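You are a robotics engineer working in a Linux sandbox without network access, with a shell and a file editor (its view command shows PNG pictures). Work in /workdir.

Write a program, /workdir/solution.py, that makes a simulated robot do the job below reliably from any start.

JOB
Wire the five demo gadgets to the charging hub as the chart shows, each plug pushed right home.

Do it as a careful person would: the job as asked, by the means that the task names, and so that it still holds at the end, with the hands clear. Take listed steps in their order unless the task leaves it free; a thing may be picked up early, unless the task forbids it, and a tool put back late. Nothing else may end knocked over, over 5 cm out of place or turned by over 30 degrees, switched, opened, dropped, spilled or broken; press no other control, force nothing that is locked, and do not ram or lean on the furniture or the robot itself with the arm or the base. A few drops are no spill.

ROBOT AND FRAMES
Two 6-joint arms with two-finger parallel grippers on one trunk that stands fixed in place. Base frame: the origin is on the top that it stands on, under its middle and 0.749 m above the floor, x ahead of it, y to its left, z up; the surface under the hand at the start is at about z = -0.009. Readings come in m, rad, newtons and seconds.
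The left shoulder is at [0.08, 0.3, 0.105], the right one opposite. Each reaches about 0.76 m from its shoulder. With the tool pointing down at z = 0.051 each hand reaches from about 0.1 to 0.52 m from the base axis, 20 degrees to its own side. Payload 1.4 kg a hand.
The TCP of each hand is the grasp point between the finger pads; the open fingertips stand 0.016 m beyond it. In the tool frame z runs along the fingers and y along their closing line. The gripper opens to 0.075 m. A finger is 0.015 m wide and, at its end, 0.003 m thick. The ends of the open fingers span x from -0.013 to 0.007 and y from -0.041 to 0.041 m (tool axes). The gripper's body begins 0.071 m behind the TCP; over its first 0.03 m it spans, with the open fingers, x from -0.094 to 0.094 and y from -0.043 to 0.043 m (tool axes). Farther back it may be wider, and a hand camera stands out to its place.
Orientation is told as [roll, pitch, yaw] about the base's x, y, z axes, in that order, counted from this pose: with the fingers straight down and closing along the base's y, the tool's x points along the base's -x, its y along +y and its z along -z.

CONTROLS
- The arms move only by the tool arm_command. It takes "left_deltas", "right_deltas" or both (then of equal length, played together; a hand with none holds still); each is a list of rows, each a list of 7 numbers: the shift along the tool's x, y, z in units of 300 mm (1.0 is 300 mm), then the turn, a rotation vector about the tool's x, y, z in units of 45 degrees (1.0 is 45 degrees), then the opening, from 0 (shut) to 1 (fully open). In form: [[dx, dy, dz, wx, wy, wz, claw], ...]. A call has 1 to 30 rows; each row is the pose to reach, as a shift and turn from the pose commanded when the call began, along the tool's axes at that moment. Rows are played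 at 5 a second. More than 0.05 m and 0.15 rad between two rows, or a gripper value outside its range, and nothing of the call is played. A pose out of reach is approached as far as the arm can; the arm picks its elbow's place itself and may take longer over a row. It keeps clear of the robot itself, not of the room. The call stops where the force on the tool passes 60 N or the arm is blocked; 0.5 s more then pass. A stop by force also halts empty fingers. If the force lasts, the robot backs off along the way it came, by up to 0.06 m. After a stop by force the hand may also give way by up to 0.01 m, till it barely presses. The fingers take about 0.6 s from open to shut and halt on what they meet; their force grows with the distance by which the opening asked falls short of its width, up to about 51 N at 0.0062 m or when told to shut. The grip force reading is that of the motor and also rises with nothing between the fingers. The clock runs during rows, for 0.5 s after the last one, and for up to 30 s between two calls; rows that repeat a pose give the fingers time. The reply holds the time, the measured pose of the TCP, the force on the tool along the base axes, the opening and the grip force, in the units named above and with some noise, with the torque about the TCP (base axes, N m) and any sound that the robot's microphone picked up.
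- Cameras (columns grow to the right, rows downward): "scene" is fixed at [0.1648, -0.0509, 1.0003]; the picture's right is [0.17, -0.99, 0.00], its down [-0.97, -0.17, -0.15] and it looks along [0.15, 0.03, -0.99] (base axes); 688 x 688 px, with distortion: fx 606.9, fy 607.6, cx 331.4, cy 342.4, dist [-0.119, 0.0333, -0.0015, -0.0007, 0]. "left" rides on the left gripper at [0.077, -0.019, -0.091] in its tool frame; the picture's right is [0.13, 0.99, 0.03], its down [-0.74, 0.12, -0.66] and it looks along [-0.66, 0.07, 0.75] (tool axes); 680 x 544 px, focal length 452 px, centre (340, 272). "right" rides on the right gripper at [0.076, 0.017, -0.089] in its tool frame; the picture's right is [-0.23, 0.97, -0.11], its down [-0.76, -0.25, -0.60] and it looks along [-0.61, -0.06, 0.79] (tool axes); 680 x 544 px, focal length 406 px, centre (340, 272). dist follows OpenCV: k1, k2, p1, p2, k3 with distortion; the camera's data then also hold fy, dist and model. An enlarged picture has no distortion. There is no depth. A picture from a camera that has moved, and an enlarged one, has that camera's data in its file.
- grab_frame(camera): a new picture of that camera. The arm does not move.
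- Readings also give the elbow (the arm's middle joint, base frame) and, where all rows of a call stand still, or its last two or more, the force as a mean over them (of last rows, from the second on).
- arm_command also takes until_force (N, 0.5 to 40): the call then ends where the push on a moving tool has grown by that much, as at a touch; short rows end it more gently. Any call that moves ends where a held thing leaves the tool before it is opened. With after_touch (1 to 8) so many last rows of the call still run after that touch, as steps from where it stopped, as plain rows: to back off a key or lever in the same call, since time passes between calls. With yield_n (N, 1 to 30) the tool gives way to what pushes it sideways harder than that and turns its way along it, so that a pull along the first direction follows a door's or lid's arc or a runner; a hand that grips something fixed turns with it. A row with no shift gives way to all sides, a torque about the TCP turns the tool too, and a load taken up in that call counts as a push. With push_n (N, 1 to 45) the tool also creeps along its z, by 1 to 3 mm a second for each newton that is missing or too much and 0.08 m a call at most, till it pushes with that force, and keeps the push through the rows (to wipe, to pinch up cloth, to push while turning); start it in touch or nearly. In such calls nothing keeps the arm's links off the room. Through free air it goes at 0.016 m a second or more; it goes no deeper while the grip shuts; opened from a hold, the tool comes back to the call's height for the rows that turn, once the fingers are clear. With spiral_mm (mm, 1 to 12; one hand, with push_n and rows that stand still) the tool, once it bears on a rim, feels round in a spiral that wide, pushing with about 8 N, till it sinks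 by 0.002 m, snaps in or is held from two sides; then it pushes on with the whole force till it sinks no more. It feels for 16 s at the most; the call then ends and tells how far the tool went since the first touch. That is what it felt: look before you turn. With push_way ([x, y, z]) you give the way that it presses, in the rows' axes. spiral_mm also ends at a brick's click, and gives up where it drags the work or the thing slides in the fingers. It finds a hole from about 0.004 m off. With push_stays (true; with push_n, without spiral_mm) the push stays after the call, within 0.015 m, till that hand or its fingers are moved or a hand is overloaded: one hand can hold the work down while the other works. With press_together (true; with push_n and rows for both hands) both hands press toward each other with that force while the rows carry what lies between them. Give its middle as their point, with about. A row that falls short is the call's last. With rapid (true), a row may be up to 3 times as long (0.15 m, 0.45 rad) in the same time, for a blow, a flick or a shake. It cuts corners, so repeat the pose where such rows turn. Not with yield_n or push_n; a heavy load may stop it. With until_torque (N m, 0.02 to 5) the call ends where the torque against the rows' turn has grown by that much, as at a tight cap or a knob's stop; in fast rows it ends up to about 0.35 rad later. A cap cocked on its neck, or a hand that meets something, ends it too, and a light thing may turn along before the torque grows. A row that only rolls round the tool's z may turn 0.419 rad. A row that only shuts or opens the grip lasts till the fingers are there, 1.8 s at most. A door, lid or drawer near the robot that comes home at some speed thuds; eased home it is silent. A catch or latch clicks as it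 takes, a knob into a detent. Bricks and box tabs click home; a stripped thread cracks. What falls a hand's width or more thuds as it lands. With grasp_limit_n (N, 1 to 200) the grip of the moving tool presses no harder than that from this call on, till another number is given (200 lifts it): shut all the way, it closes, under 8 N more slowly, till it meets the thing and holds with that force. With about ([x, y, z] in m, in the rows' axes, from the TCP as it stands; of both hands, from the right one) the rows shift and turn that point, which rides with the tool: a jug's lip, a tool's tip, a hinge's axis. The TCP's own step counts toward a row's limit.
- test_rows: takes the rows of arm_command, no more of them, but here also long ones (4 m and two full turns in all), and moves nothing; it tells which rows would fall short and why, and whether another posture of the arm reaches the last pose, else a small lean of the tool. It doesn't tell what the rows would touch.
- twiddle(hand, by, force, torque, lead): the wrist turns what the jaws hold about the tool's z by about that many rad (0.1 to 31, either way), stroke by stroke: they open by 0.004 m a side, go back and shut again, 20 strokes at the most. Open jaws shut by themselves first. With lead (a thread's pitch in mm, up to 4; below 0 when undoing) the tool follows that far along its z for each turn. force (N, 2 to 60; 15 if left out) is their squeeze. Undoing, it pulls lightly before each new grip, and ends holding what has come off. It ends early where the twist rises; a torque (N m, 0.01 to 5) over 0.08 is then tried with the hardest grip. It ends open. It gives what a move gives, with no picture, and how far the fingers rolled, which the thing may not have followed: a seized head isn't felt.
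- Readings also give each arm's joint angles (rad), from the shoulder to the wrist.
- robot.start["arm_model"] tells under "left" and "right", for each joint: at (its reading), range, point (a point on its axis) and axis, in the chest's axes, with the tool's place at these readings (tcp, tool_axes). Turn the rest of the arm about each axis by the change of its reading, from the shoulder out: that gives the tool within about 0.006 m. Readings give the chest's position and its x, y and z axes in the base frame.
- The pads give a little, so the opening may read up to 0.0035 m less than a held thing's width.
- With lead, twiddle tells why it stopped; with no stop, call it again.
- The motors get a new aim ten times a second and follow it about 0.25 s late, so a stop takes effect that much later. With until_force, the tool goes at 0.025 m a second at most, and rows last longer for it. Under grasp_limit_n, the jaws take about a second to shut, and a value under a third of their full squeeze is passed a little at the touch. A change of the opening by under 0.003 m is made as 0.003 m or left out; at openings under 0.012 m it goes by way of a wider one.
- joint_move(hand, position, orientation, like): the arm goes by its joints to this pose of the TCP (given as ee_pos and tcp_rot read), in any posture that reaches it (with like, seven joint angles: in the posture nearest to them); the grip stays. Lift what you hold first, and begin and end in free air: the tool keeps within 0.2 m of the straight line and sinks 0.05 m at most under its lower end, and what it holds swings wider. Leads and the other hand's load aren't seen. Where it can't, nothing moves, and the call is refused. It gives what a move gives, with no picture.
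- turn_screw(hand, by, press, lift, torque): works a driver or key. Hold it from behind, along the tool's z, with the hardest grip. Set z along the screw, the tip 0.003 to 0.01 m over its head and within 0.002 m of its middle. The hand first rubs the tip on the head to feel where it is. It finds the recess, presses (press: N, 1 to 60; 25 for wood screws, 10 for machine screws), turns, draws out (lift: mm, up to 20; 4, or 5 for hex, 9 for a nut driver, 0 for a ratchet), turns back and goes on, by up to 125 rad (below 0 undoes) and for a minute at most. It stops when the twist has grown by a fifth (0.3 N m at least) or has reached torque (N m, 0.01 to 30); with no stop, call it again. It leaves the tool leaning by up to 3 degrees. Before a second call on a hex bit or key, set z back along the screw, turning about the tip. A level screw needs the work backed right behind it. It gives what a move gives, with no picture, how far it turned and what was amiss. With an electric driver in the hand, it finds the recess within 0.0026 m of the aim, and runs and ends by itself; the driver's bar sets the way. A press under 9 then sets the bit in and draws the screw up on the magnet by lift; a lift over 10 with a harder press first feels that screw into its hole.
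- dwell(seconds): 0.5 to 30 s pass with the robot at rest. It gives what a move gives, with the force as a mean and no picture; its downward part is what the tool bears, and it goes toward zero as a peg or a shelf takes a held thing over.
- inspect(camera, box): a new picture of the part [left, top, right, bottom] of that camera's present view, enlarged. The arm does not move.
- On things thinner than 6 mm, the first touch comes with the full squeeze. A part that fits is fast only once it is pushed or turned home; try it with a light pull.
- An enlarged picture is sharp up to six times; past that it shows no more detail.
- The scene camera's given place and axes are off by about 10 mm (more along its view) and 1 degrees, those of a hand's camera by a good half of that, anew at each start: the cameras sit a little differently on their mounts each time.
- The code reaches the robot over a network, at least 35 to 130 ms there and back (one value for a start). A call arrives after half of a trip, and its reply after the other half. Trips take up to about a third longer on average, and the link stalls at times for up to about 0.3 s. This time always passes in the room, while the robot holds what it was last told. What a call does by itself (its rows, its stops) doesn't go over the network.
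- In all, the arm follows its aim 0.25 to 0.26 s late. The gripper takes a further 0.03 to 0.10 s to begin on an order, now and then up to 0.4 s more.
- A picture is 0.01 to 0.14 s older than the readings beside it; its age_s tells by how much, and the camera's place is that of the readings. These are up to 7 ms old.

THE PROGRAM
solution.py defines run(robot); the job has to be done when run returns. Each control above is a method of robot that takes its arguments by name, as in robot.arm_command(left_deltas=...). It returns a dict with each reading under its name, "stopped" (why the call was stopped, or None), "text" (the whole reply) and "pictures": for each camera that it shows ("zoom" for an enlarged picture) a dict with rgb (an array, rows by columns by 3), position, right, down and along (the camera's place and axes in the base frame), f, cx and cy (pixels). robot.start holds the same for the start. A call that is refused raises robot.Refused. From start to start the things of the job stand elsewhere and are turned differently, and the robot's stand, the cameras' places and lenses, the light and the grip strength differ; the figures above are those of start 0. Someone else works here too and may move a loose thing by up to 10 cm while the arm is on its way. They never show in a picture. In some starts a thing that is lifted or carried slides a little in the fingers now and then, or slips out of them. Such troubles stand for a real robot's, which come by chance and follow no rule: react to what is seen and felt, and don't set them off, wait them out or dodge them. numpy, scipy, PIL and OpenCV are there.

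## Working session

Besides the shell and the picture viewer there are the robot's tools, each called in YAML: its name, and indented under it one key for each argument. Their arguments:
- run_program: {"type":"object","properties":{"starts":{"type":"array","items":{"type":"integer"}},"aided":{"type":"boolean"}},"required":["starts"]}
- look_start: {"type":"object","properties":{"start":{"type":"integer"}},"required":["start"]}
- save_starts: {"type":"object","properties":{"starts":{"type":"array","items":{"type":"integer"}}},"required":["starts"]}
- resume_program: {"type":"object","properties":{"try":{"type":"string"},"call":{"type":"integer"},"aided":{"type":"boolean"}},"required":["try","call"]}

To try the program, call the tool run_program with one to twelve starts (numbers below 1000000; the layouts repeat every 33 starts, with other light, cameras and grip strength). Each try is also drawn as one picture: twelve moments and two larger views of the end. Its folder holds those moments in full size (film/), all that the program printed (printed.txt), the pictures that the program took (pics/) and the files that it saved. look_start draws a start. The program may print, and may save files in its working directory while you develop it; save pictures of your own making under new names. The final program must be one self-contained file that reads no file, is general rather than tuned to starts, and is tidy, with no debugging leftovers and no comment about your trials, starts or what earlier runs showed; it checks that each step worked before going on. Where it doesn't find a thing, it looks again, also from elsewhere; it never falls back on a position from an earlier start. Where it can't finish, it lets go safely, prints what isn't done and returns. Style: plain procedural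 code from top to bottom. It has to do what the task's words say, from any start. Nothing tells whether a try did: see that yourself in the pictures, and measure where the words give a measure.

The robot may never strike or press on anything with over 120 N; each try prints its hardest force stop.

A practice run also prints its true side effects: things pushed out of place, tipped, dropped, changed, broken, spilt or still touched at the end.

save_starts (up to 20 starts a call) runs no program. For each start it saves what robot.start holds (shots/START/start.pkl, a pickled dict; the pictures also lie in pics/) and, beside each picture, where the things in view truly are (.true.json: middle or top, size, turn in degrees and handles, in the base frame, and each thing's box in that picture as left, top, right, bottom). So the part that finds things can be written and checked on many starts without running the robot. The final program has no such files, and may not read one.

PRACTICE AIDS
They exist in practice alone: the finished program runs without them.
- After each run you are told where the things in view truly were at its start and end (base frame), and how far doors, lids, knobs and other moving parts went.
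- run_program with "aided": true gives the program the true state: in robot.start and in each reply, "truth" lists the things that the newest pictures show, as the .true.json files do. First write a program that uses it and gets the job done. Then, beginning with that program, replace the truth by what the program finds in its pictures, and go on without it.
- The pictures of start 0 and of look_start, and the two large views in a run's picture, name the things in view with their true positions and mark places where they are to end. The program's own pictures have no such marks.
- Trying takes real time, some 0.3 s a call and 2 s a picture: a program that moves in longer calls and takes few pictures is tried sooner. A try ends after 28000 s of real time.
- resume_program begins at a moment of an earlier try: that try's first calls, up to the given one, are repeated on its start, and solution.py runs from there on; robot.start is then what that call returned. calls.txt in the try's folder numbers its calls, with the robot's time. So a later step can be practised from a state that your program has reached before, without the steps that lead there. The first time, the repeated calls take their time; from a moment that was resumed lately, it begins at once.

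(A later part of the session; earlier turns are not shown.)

View /tmp/v.png

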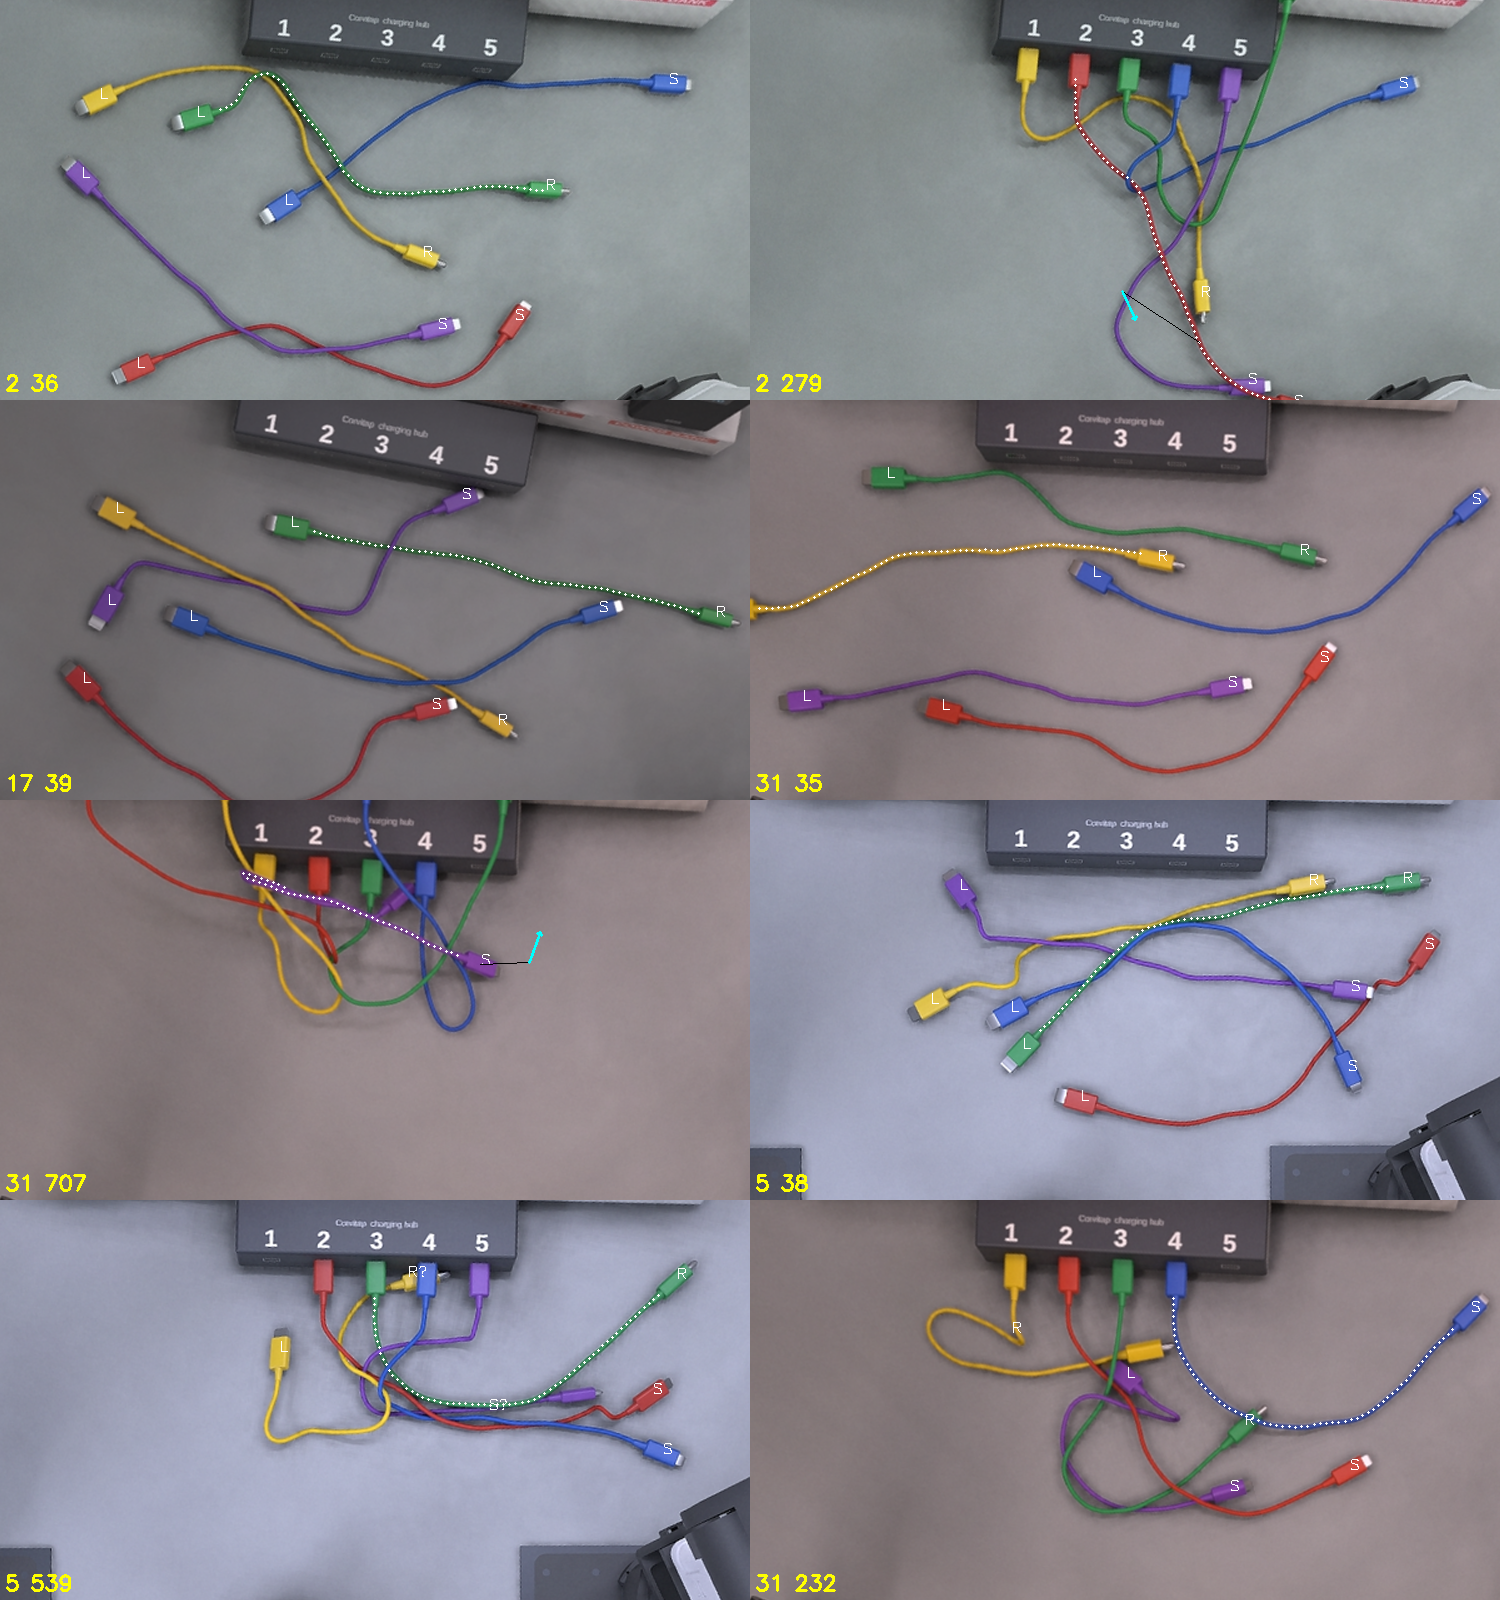

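```bash
cd /workdir && wc -l src/*.py dev/*.py && cat build.sh
```

```text
    90 src/a_head.py
   126 src/b_arm.py
    93 src/c_cam.py
   164 src/d_scene.py
   129 src/e_rig.py
   127 src/f_hand.py
    62 src/g_chart.py
   117 src/h_motion.py
   147 src/i_survey.py
   265 src/j_plan.py
   314 src/k_act.py
    37 src/l_run.py
    56 dev/base.py
    19 dev/e1.py
    27 dev/e10.py
    29 dev/e11.py
    18 dev/e12.py
    47 dev/e13.py
    25 dev/e14.py
    27 dev/e15.py
     7 dev/e16.py
    20 dev/e2.py
    19 dev/e3.py
    31 dev/e30.py
    22 dev/e31.py
    24 dev/e4.py
    15 dev/e5.py
    22 dev/e6.py
    10 dev/e7.py
    21 dev/e8.py
     8 dev/e9.py
    41 dev/env.py
    56 dev/kin.py
    69 dev/mock.py
    16 dev/mont.py
    24 dev/sum.py
    24 dev/t1.py
    14 dev/t2.py
    16 dev/t3.py
    28 dev/t4.py
    43 dev/tail.py
    23 dev/v.py
    31 dev/vis0.py
  2503 total
#!/bin/bash
# usage: build.sh [experiment]  -> dev build
python3 - "$@" <<'P'
import glob,sys
fs=sorted(glob.glob('/workdir/src/*.py'))+['/workdir/dev/'+x+'.py' for x in sys.argv[1:]]+['/workdir/dev/tail.py']
s='\n\n\n'.join(open(f).read().strip('\n') for f in fs)+'\n'
compile(s,'solution.py','exec'); open('/workdir/solution.py','w').write(s)
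P
```

```bash
cd /workdir && cat src/a_head.py src/b_arm.py src/c_cam.py
```

```text
"""Wire the demo gadgets to the charging hub as the chart shows."""
import itertools

import cv2
import numpy as np
from scipy import ndimage, optimize
from scipy.spatial.transform import Rotation

MM = 0.001
DEG = np.pi / 180
UP = np.array([0.0, 0.0, 1.0])
FINGERS_DOWN = np.diag([-1.0, 1.0, -1.0])
FULL_OPENING = 0.075
FINGER_HEEL = np.array([6.0, 0.0, 16.0]) * MM      # the fingertips' corner on the camera's side (tool axes)
FINGERTIP = np.array([2.5, 0.0, 13.6]) * MM        # where their outline ends in that camera's view
FINGERTIP_THICKNESS = 2.5 * MM
JOINT_STIFFNESS = np.array([80.0, 80.0, 80.0, 80.0, 10.0, 10.0, 10.0])     # N m / rad
USUAL_LAG = np.array([3.0, 0.0, 2.5]) * MM         # of a hand that moves ahead

# Usual proportions of the plugs and their sockets; the scale of each kind is measured in the grip.
# A plug's sizes: its body's length, width, height and edge radius, and the length of its metal.
PLUG_SIZE = {"large": np.array([26.3, 16.0, 8.07, 2.38, 8.6]) * MM,
             "small": np.array([27.05, 13.0, 8.25, 2.39, 6.6]) * MM,
             "round": np.array([26.8, 11.0, 10.95, 2.5, 9.1]) * MM}
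SOCKET_SIZE = {"large": np.array([13.0, 5.6]) * MM, "small": np.array([9.5, 3.7]) * MM,
               "round": np.array([6.7, 6.7]) * MM}
PORT_PITCH = 0.043
PORT_HEIGHT = 0.019
HUB_HEIGHT = 0.036
GADGET_SOCKET = np.array([0.066, 0.105, 0.065])    # behind the hub's face, from one to the next, over the table
LABEL = np.array([-0.008, 0.0, -0.022])            # a gadget's label, from its socket
CHART = np.array([0.2, 0.0, 0.21])                 # where to look for the chart, from the hub
TABLE_MAP = np.moveaxis(np.mgrid[560:20:-1, 480:-480:-1, 2:3][..., 0], 0, -1) * MM
CARRY_HEIGHT = 0.095
HEEL_BEHIND = {"large": 5.5 * MM, "small": 10 * MM, "round": 7 * MM}       # the middle of a plug's body
PLUGGING_TILTS = {"large": (36, 29, 42), "small": (43,), "round": (40,)}   # degrees, the best first
TILT_AT_TALL_GADGET = np.array([10, 32]) * MM, np.array([50, 40]) * DEG    # by the heel's distance from its face
FIT_REACHES = (5, 4, 3, 2, 1.2, 0.7, 0.5)                                  # mm, round by round
FINGER_PLAY = 0.008
PAD_GIVE = 0.001
SCALE_SPREAD = {"large": 0.03, "small": 0.005, "round": 0.05}
CORD_REACH = 0.225
TRIAL_HEIGHTS = ((0,), (0, 0.9, -0.9), (0, 1.7, -1.7))     # mm over the socket as seen, after each sighting
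SWAYS = (0.5, 1, 0.3, -0.5, -1, -0.3, 1, 2, 0.6, -1, -2, -0.6, 0)      # N
PUSHES = (19, 24, 29, 35)                                               # N
MOST_TURNS = 9

# The hand as balls (tool x, y, z and radius), and what it has to keep out of as boxes (lowest and highest corner).
FINGER_BALLS = np.array([[5, 1.5, 15, 2], [-6, 1.5, 15, 2], [3, 3, 2, 3], [-18, 3, 2, 3], [2, 4, -10, 4],
                         [-28, 4, -10, 4], [0, 6, -24, 7], [-40, 6, -24, 7], [-3, 9, -38, 9], [-53, 9, -38, 9],
                         [-6, 13, -58, 13], [-80, 13, -58, 13]]) * MM
HAND_BALLS = np.array([[x, y, -88, 18] for x in (-78, -44, -10) for y in (-28, 28)]
                      + [[30, 0, -100, 18], [60, 0, -105, 18], [-44, 0, -120, 40]]) * MM
STAND_BOXES = [([-0.02, -0.02, -1], [0.02, 0.02, 1]), ([-0.045, -0.045, -1], [0.05, 0.045, 0.04]),    # camera pole
               ([-1, 0.19, -1], [0.105, 0.41, 0.02]), ([-1, 0.25, -1], [0.11, 0.35, 0.15]),           # own base
               ([-1, -0.41, -1], [0.105, -0.19, 0.02]), ([-1, -1, -1], [0.11, -0.22, 0.45])]          # other arm
RIG_BOXES = [([0.058, -0.27, -1], [1, 0.27, 0.05]), ([0.064, -0.25, -1], [1, 0.25, 0.19]),             # riser, gadgets
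             ([0.16, -0.36, -1], [1, 0.36, 1])]                                                        # chart


# ---------------------------------------------------------------- geometry

def turn(vector):
    return Rotation.from_rotvec(vector).as_matrix()


def turn_vector(matrix):
    return Rotation.from_matrix(matrix).as_rotvec()


def wrap(angle):
    return (angle + np.pi) % (2 * np.pi) - np.pi


def unit(vector):
    return vector / np.linalg.norm(vector, axis=-1, keepdims=True)


def attitude(heading, tilt):
    """Tool axes with the fingers closing level and leaning ahead along the heading."""
    return turn(UP * heading) @ turn([0.0, -tilt, 0.0]) @ FINGERS_DOWN


def chain(first, second):
    """Product of two poses, each a place and a rotation."""
    return first[0] + first[1] @ second[0], first[1] @ second[1]


def inverse(pose):
    return -pose[1].T @ pose[0], pose[1].T
# ---------------------------------------------------------------- arms

def make_arm(robot, name):
    """Link lengths, joint zeros and present state of one arm."""
    model = robot.start["arm_model"][name]
    chest = np.array(robot.start["chest position"])
    point, axis = np.array(model["point"]) + chest, np.array(model["axis"])
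    tcp, axes = np.array(model["tcp"]) + chest, np.array(model["tool_axes"]).T
    wrist = point[6] + axis[6] * ((point[5] - point[6]) @ axis[6])
    arm = {
        "robot": robot, "name": name, "side": np.sign(point[0, 1]), "base": point[0] * [1, 1, 0],
        "shoulder": (np.linalg.norm((point[1] - point[0])[:2]), point[1, 2]),
        "links": np.linalg.norm(np.diff([point[1], point[3], point[4], wrist], axis=0), axis=1),
        "wrist": axes.T @ (wrist - tcp), "range": np.array(model["range"]), "zero": np.zeros(7),
        "sign": np.sign([axis[0, 2], -1, 0, -1, -1, axis[5, 0], axis[6, 2]]),
        "opening": FULL_OPENING, "heard": "", "lean": np.eye(3), "leans": [], "camera shift": np.zeros(3),
        "overreach": 0.0,
    }
    arm["zero"] = np.array(model["at"]) - joint_angles(arm, tcp, axes)
    note_readings(arm, robot.start)
    arm["aim"] = arm["p"], arm["R"]
    arm["camera"] = moved(robot.start["pictures"][name], inverse(arm["aim"]))
    return arm


def note_readings(arm, reply):
    name = arm["name"]
    arm["p"] = np.array(reply[name + "_ee_pos"])
    arm["R"] = Rotation.from_euler("xyz", reply[name + "_tcp_rot"]).as_matrix() @ FINGERS_DOWN
    arm["gap"] = reply[name + "_gripper_width"]
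    arm["force"] = np.array(reply[name + "_contact_force"])
    arm["t"] = reply["t"]
    arm["heard"] += " ".join(line for line in reply["text"].splitlines() if line.startswith("heard"))


def joint_angles(arm, p, R):
    """Joint angles for a tool pose, or None beyond the arm's length."""
    w = p + R @ arm["wrist"] - arm["base"]
    yaw = np.arctan2(w[1], w[0])
    c, s = np.cos(yaw), np.sin(yaw)
    L = np.array([[c, s, 0], [-s, c, 0], [0, 0, 1]]) @ R
    side, dip = np.arcsin(np.clip(L[1, 2], -1, 1)), np.arctan2(L[2, 2], L[0, 2])
    upper, fore, link = arm["links"]
    r = np.hypot(w[0], w[1]) - link * np.cos(dip) - arm["shoulder"][0]
    z = w[2] - link * np.sin(dip) - arm["shoulder"][1]
    cosine = (r * r + z * z - upper * upper - fore * fore) / (2 * upper * fore)
    if abs(cosine) > 1:
        return None
    bend = -np.arccos(cosine)
    lift = np.arctan2(z, r) - np.arctan2(fore * np.sin(bend), upper + fore * cosine)
    ahead = np.array([-np.sin(dip), 0, np.cos(dip)])
    roll = np.arctan2(-ahead @ L[:, 1], -ahead @ L[:, 0])
    return arm["zero"] + arm["sign"] * np.array([yaw, lift, 0, bend, dip - lift - bend, side, roll])


def tool_pose(arm, q):
    yaw, lift, _, bend, nod, side, roll = (q - arm["zero"]) * arm["sign"]
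    slopes = np.cumsum([lift, bend, nod])
    dip = slopes[2]
    wrist = [arm["shoulder"][0] + arm["links"] @ np.cos(slopes), 0, arm["shoulder"][1] + arm["links"] @ np.sin(slopes)]
    z = np.array([np.cos(side) * np.cos(dip), np.sin(side), np.cos(side) * np.sin(dip)])
    x = turn(-z * roll) @ [np.sin(dip), 0, -np.cos(dip)]
    R = turn(UP * yaw) @ np.column_stack([x, np.cross(z, x), z])
    return turn(UP * yaw) @ wrist + arm["base"] - R @ arm["wrist"], R


def joint_margin(arm, p, R):
    """Angle left to the nearest joint limit; negative out of reach."""
    q = joint_angles(arm, p, R)
    if q is None:
        return -1.0
    spare = np.minimum(q - arm["range"][:, 0], arm["range"][:, 1] - q)
    return min(spare[arm["sign"] != 0].min(), q[3] - arm["zero"][3] - 0.3)


def play(arm, poses, opening=None):
    """Send the poses as rows. False if the robot stopped short."""
    if opening is not None:
        arm["opening"] = opening
    for first in range(0, len(poses), 30):
        p0, R0 = arm["aim"]
        part = poses[first:first + 30]
        rows = [np.r_[R0.T @ (p - p0) / 0.3, turn_vector(R0.T @ R) / (45 * DEG), arm["opening"] / FULL_OPENING].tolist()
                for p, R in part]
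        if min(joint_margin(arm, *pose) for pose in part) < 0: print("OUT OF REACH", arm["name"], [round(float(joint_margin(arm, *pose)), 2) for pose in part[-6:]], mm(part[-1][0], 0))  # DEV
        reply = arm["robot"].arm_command(**{arm["name"] + "_deltas": rows})
        note_readings(arm, reply)
        if reply["stopped"]:
            print("STOPPED", reply["text"].splitlines()[-1][:90], mm(arm["p"], 0))  # DEV
            arm["aim"] = arm["p"], arm["R"]
            return False
        arm["aim"] = part[-1] if joint_margin(arm, *part[-1]) > 0 else (arm["p"], arm["R"])
    return True


def line(start, end, step):
    """Poses along a straight line, at most one step apart."""
    (p0, R0), (p1, R1) = start, end
    w = turn_vector(R1 @ R0.T)
    count = int(max(np.linalg.norm(p1 - p0) / step, np.linalg.norm(w) / 0.13)) + 1
    return [(p0 + (p1 - p0) * k / count, turn(w * k / count) @ R0) for k in range(1, count + 1)]


def move(arm, p, R=None, step=0.03, opening=None):
    return play(arm, line(arm["aim"], (p, arm["aim"][1] if R is None else R), step), opening)


def swing(arm, start, end, step):
    """Poses of a long move: the wrist turns joint by joint, the tool keeps as straight as the joints allow."""
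    q0, q1 = joint_angles(arm, *start), joint_angles(arm, *end)
    if q0 is None or q1 is None:
        return line(start, end, step)
    parts = np.linspace(0, 1, 241)[1:]
    arc = [tool_pose(arm, q0 + (q1 - q0) * t) for t in parts]
    least = min(joint_margin(arm, *start), joint_margin(arm, *end), 0.06) - 0.02
    for straight in (1.0, 0.7, 0.4, 0.0):
        path = [(p + straight * (start[0] + (end[0] - start[0]) * t - p), R) for t, (p, R) in zip(parts, arc)]
        if all(joint_margin(arm, *pose) > least for pose in path[::12]):
            break
    poses = [start]
    for pose, (p, R) in zip(path, path[1:]):
        if np.linalg.norm(p - poses[-1][0]) > step or np.linalg.norm(R - poses[-1][1]) > 0.195:
            poses.append(pose)
    return poses[1:] + [end]


# ---------------------------------------------------------------- pictures

def project(picture, points):
    """Pixel places of base-frame points."""
    v = np.asarray(points, float) - picture["position"]
    depth = np.maximum(v @ picture["along"], 1e-3)
    x, y = v @ picture["right"] / depth, v @ picture["down"] / depth
    if "dist" in picture:
        k1, k2, p1, p2, k3 = picture["dist"]
        r = x * x + y * y
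        s = 1 + r * (k1 + r * (k2 + r * k3))
        x, y = x * s + 2 * p1 * x * y + p2 * (r + 2 * x * x), y * s + p1 * (r + 2 * y * y) + 2 * p2 * x * y
    return np.stack([picture["cx"] + picture["f"] * x, picture["cy"] + picture.get("fy", picture["f"]) * y], -1)


def rays(picture, pixels):
    """Directions through the pixels of a picture without distortion."""
    xy = (np.asarray(pixels, float) - [picture["cx"], picture["cy"]]) / picture["f"]
    return unit(picture["along"] + xy[..., :1] * picture["right"] + xy[..., 1:] * picture["down"])


def sample(image, pixels):
    pixels = pixels.astype(np.float32)
    return cv2.remap(image, pixels[..., 0], pixels[..., 1], cv2.INTER_LINEAR)


def grid(origin, row_axis, rows, column_axis, columns):
    """Points of a plane, laid out as the pixels of a picture."""
    return origin + rows[:, None, None] * row_axis + columns[None, :, None] * column_axis


def camera_axes(picture):
    return np.column_stack([picture["right"], picture["down"], picture["along"]])


def moved(picture, pose):
    """The picture with its camera carried along by a pose."""
    position, axes = chain(pose, (picture["position"], camera_axes(picture)))
    return dict(picture, position=position, right=axes[:, 0], down=axes[:, 1], along=axes[:, 2])


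def enlarge(robot, camera, view, centre, zoom):
    size = np.array(view["rgb"].shape[1::-1])
    corner = np.clip(centre - size / zoom / 2, 0, size - size / zoom)
    box = np.round(np.r_[corner, corner + size / zoom]).astype(int)
    return robot.inspect(camera=camera, box=box.tolist())["pictures"]["zoom"]


def look(arm, target=None, zoom=1):
    """A picture from the hand, with the hand's pose (p, R) and its camera's place both corrected."""
    robot, name, mount = arm["robot"], arm["name"], arm["camera"]
    correction = arm["lean"] @ arm["camera shift"], arm["lean"]
    if target is None:
        picture = robot.grab_frame(camera=name)["pictures"][name]
    else:
        view = moved(mount, chain((arm["p"], arm["R"]), correction))
        picture = enlarge(robot, name, view, project(view, target), zoom)
    tool = chain((picture["position"], camera_axes(picture)), inverse((mount["position"], camera_axes(mount))))
    picture = moved(moved(picture, inverse(tool)), chain(tool, correction))
    return dict(picture, p=tool[0], R=tool[1] @ arm["lean"], gap=arm["gap"])


def take_tiles(robot, camera, view, points, pixel_size):
    """Enlarged pictures that together cover the points at about that size of pixel."""
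    size = np.array(view["rgb"].shape[1::-1])
    points = points.reshape(-1, 3)
    zoom = np.clip(np.median((points - view["position"]) @ view["along"]) / view["f"] / pixel_size, 1.05, 6)
    left = project(view, points)
    left = left[((left > 0) & (left < size)).all(1)]
    span, tiles = 0.94 * size / zoom, []
    while len(left):
        top = left[:, 1].min()
        centre = np.array([left[left[:, 1] < top + span[1], 0].min(), top]) + span / 2
        tiles.append(enlarge(robot, camera, view, centre, zoom))
        left = left[(np.abs(left - centre) > span / 2 + 0.01).any(1)]
    return tiles


def mosaic(tiles, points):
    """Colours at a grid of points, from tiles brought to one exposure; 0 where none shows them."""
    image = np.zeros(points.shape, np.float32)
    covered = np.zeros(points.shape[:2], bool)
    for tile in tiles:
        pixels = project(tile, points)
        inside = ((pixels > 1) & (pixels < np.array(tile["rgb"].shape[1::-1]) - 2)).all(-1)
        part = sample(tile["rgb"].astype(np.float32), pixels)
        if (inside & covered).sum() > 200:
            part *= image[inside & covered].mean(0) / part[inside & covered].mean(0)
        image[inside & ~covered] = part[inside & ~covered]
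        covered |= inside
    return image
```

```bash
cd /workdir && cat src/d_scene.py
```

```text
# ---------------------------------------------------------------- the table, seen from above

def hue_and_saturation(image):
    """Hue in degrees and saturation, with the colour cast of the grey things taken out."""
    image = image.astype(np.float32)
    some = image[::4, ::4].reshape(-1, 3)
    grey = some[(np.ptp(some, axis=1) < 0.27 * some.max(1)) & (some.max(1) > 30) & (some.max(1) < 250)]
    if len(grey):
        image = image / np.median(grey / grey.mean(1, keepdims=True), axis=0)
    hue, saturation, value = cv2.split(cv2.cvtColor(image, cv2.COLOR_RGB2HSV))
    return hue, saturation * value / (value + 12)


def colour_masks(image, hues, palest=0.2):
    """For each hue, how surely each pixel has it (0 to 1)."""
    hue, saturation = hue_and_saturation(image)
    vivid = np.clip(saturation / palest - 1, 0, 1)
    return np.array([vivid * np.clip((26 - np.abs((hue - h + 180) % 360 - 180)) / 8, 0, 1) for h in hues], np.float32)


def find_hub(tiles):
    """The rig's frame, from the five white digits on the dark hub.

    Its origin is on the table under the middle port; its axes run into the ports, to the left and up.
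    """
    points = grid(UP * 0.03, np.eye(3)[0], np.arange(0.55, 0.22, -MM), np.eye(3)[1], np.arange(0.4, -0.4, -MM))
    grey = mosaic(tiles, points).min(2)
    level = np.median(grey[grey > 0])
    ground = cv2.morphologyEx(cv2.GaussianBlur(grey, (0, 0), 1), cv2.MORPH_OPEN, np.ones((13, 13)))
    marks = cv2.GaussianBlur(np.maximum(grey - ground, 0), (0, 0), 3) / level
    around = (cv2.blur(grey, (27, 27)) * 729 - cv2.blur(grey, (17, 17)) * 289) / 440
    peaks = (marks == cv2.dilate(marks, np.ones((15, 15)))) & (marks > 0.1) & (around < 0.95 * level)
    spots, strength = points[peaks][:, :2], marks[peaks]
    best, row = 0, None
    for a in spots:
        for b in spots:
            for steps, first in ((4, 0), (3, 0), (3, -1)):
                step = (b - a) / steps
                if not (0.035 < np.hypot(*step) < 0.049 and -step[1] > 0.85 * np.hypot(*step)):
                    continue
                apart = np.linalg.norm((a + np.outer(np.arange(5) + first, step))[:, None] - spots, axis=2)
                nearest, found = apart.argmin(1), apart.min(1) < 0.0035
                score = strength[nearest] @ found
                if found.sum() >= 4 and score > best:
                    best, row = score, (np.arange(-2, 3)[found], spots[nearest][found])
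    if row is None:
        return None
    step, centre = np.polyfit(*row, 1)
    heading = np.arctan2(step[0], -step[1])
    axes = turn(UP * heading)
    return {"origin": np.r_[centre, -0.004] - 0.013 * axes[:, 0], "axes": axes, "heading": heading,
            "pitch": np.hypot(*step)}


def table_cells(points):
    """Places of points in the table map, as (column, row)."""
    return (TABLE_MAP[0, 0] - points)[..., 1::-1] / MM


def read_map(layer, points):
    cells = table_cells(points)
    return ndimage.map_coordinates(layer, [cells[..., 1], cells[..., 0]], order=1)


def patch(centre, heading, along, across):
    """Points of a level rectangle; along and across are given in mm."""
    axes = turn(UP * heading)
    return grid(centre, axes[:, 0], np.asarray(along) * MM, axes[:, 1], np.asarray(across) * MM)


def plug_template():
    """Weights that favour a plug's body with the cord behind it and nothing of its colour round it."""
    along, across = np.mgrid[-32:21, -14:15]
    across = np.abs(across)
    parts = [((np.abs(along) <= 11) & (across <= 5), 1.0), ((along < -13) & (across <= 1), 0.6),
             ((along > 14) & (across <= 7), -0.6), ((along < -15) & (across >= 5) & (across <= 8), -0.5),
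             ((np.abs(along) <= 11) & (across >= 10), -0.4)]
    return sum(weight * part / part.sum() for part, weight in parts).astype(np.float32)


def match_plug(layer, spot):
    """Score, middle and heading of the plug that best explains the colour round a spot."""
    template, best = plug_template(), (-1, None, None)
    for heading in np.arange(0, 360, 5) * DEG:
        points = patch(spot, heading, np.arange(-40, 29), np.arange(-20, 21))
        scores = cv2.matchTemplate(sample(layer, table_cells(points)), template, cv2.TM_CCORR)
        row, column = np.unravel_index(scores.argmax(), scores.shape)
        if scores[row, column] > best[0]:
            best = scores[row, column], points[row + 32, column + 14], heading
    return best


def measure_plug(own, centre, heading):
    """Middle, heading and width of a plug from the two flanks of its body."""
    along, across = np.arange(-8, 9), np.arange(-11, 11.1, 0.5)
    for _ in range(2):
        cover = read_map(own, patch(centre, heading, along, across)) > 0.5
        widths = cover.sum(1)
        full = widths >= np.percentile(widths, 70) - 2
        middles = cover @ across / np.maximum(widths, 1)
        slope = np.polyfit(along[full], middles[full], 1)[0] if np.ptp(along[full]) > 10 else 0.0
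        centre = patch(centre, heading, [0], [np.median(middles[full] - slope * along[full])])[0, 0]
        heading = wrap(heading + np.clip(slope, -0.15, 0.15))
    return centre, heading, widths[full].mean() * 0.5 * MM


def trace_cord(own, others, centre, heading):
    """Points 5 mm apart along a plug's cord, as far as it is seen, and how many of them show its colour alone."""
    points, seen, hidden, length = [patch(centre, heading, [-20], [0])[0, 0]], 0, 0, 1
    turns = np.arange(-165, 166, 5) * DEG
    ahead = cv2.circle(own.copy(), table_cells(centre).round().astype(int), 17, 0, -1)
    while len(points) < 64 and hidden < 9:
        ways = -np.column_stack([np.cos(heading + turns), np.sin(heading + turns), 0 * turns])
        probes = points[-1] + ways[:, None] * (np.arange(3, 12, 2) * MM)[:, None]
        shown, crossed = read_map(ahead, probes).mean(1), read_map(others, probes).mean(1)
        k = np.argmax(shown + 0.3 * crossed - np.minimum(0.25 * turns ** 2, 0.35))
        heading += turns[k]
        points.append(points[-1] + 5 * MM * ways[k])
        cv2.line(ahead, *table_cells(np.array([points[-3:][0], points[-2]])).round().astype(int), 0, 5)
        hidden = 0 if shown[k] > 0.4 else hidden + (1 if crossed[k] > 0.3 else 3)
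        length = length if hidden else len(points)
        seen += shown[k] > 0.4 and read_map(own, patch(points[-1], heading, [0], [-5, 5])).max() < 0.3
    return np.array(points[:length]), seen


def find_plugs(own, others, eye):
    """The plugs of one colour in the table map, the most convincing first."""
    smooth = cv2.GaussianBlur(own, (0, 0), 4)
    peaks = (smooth == cv2.dilate(smooth, np.ones((13, 13)))) & (smooth > 0.5)
    layer = cv2.GaussianBlur(own + 0.35 * others, (0, 0), 1.5)
    plugs = []
    for spot in TABLE_MAP[peaks][np.argsort(-smooth[peaks])[:16]]:
        score, centre, heading = match_plug(layer, spot)
        if score < 0.9:
            continue
        centre, heading, width = measure_plug(own, centre, heading)
        cord, seen = trace_cord(own, others, centre, heading)
        slant = abs((eye - centre) @ turn(UP * heading)[:, 1]) / (eye - centre)[2]
        if seen >= 6:
            plugs.append({"centre": centre, "heading": heading, "width": width - 0.005 * slant, "cord": cord,
                          "score": score + 0.006 * min(seen, 42)})
    plugs.sort(key=lambda plug: -plug["score"])
    return [plug for k, plug in enumerate(plugs)
            if all(np.linalg.norm(plug["centre"] - other["centre"]) > 0.014 for other in plugs[:k])]


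def lead_layers(tiles, rig, hues):
    """Table maps of the leads' colours, without the riser and without broad coloured things."""
    image = mosaic(tiles, TABLE_MAP)
    shares = 255 * image / (image.sum(2, keepdims=True) + 1)
    ground = cv2.medianBlur(shares.astype(np.uint8), 61)
    distinct = np.abs(shares - ground).sum(2) > 20
    in_front = (TABLE_MAP - rig["origin"]) @ rig["axes"][:, 0] < 0.06
    return colour_masks(image, hues) * (distinct & in_front)


def lead_hues(tiles, rig, printed):
    """The hues of the leads on the table that are nearest to those printed on the chart."""
    hue, saturation = hue_and_saturation(mosaic(tiles, TABLE_MAP))
    hues = []
    for shade, layer in zip(printed, lead_layers(tiles, rig, printed)):
        apart = (hue[(layer > 0) & (saturation > 0.4) & (np.abs(TABLE_MAP[..., 1]) < 0.28)] - shade + 180) % 360 - 180
        hues.append(shade + np.median(apart) if len(apart) > 100 else shade)
    return hues
```

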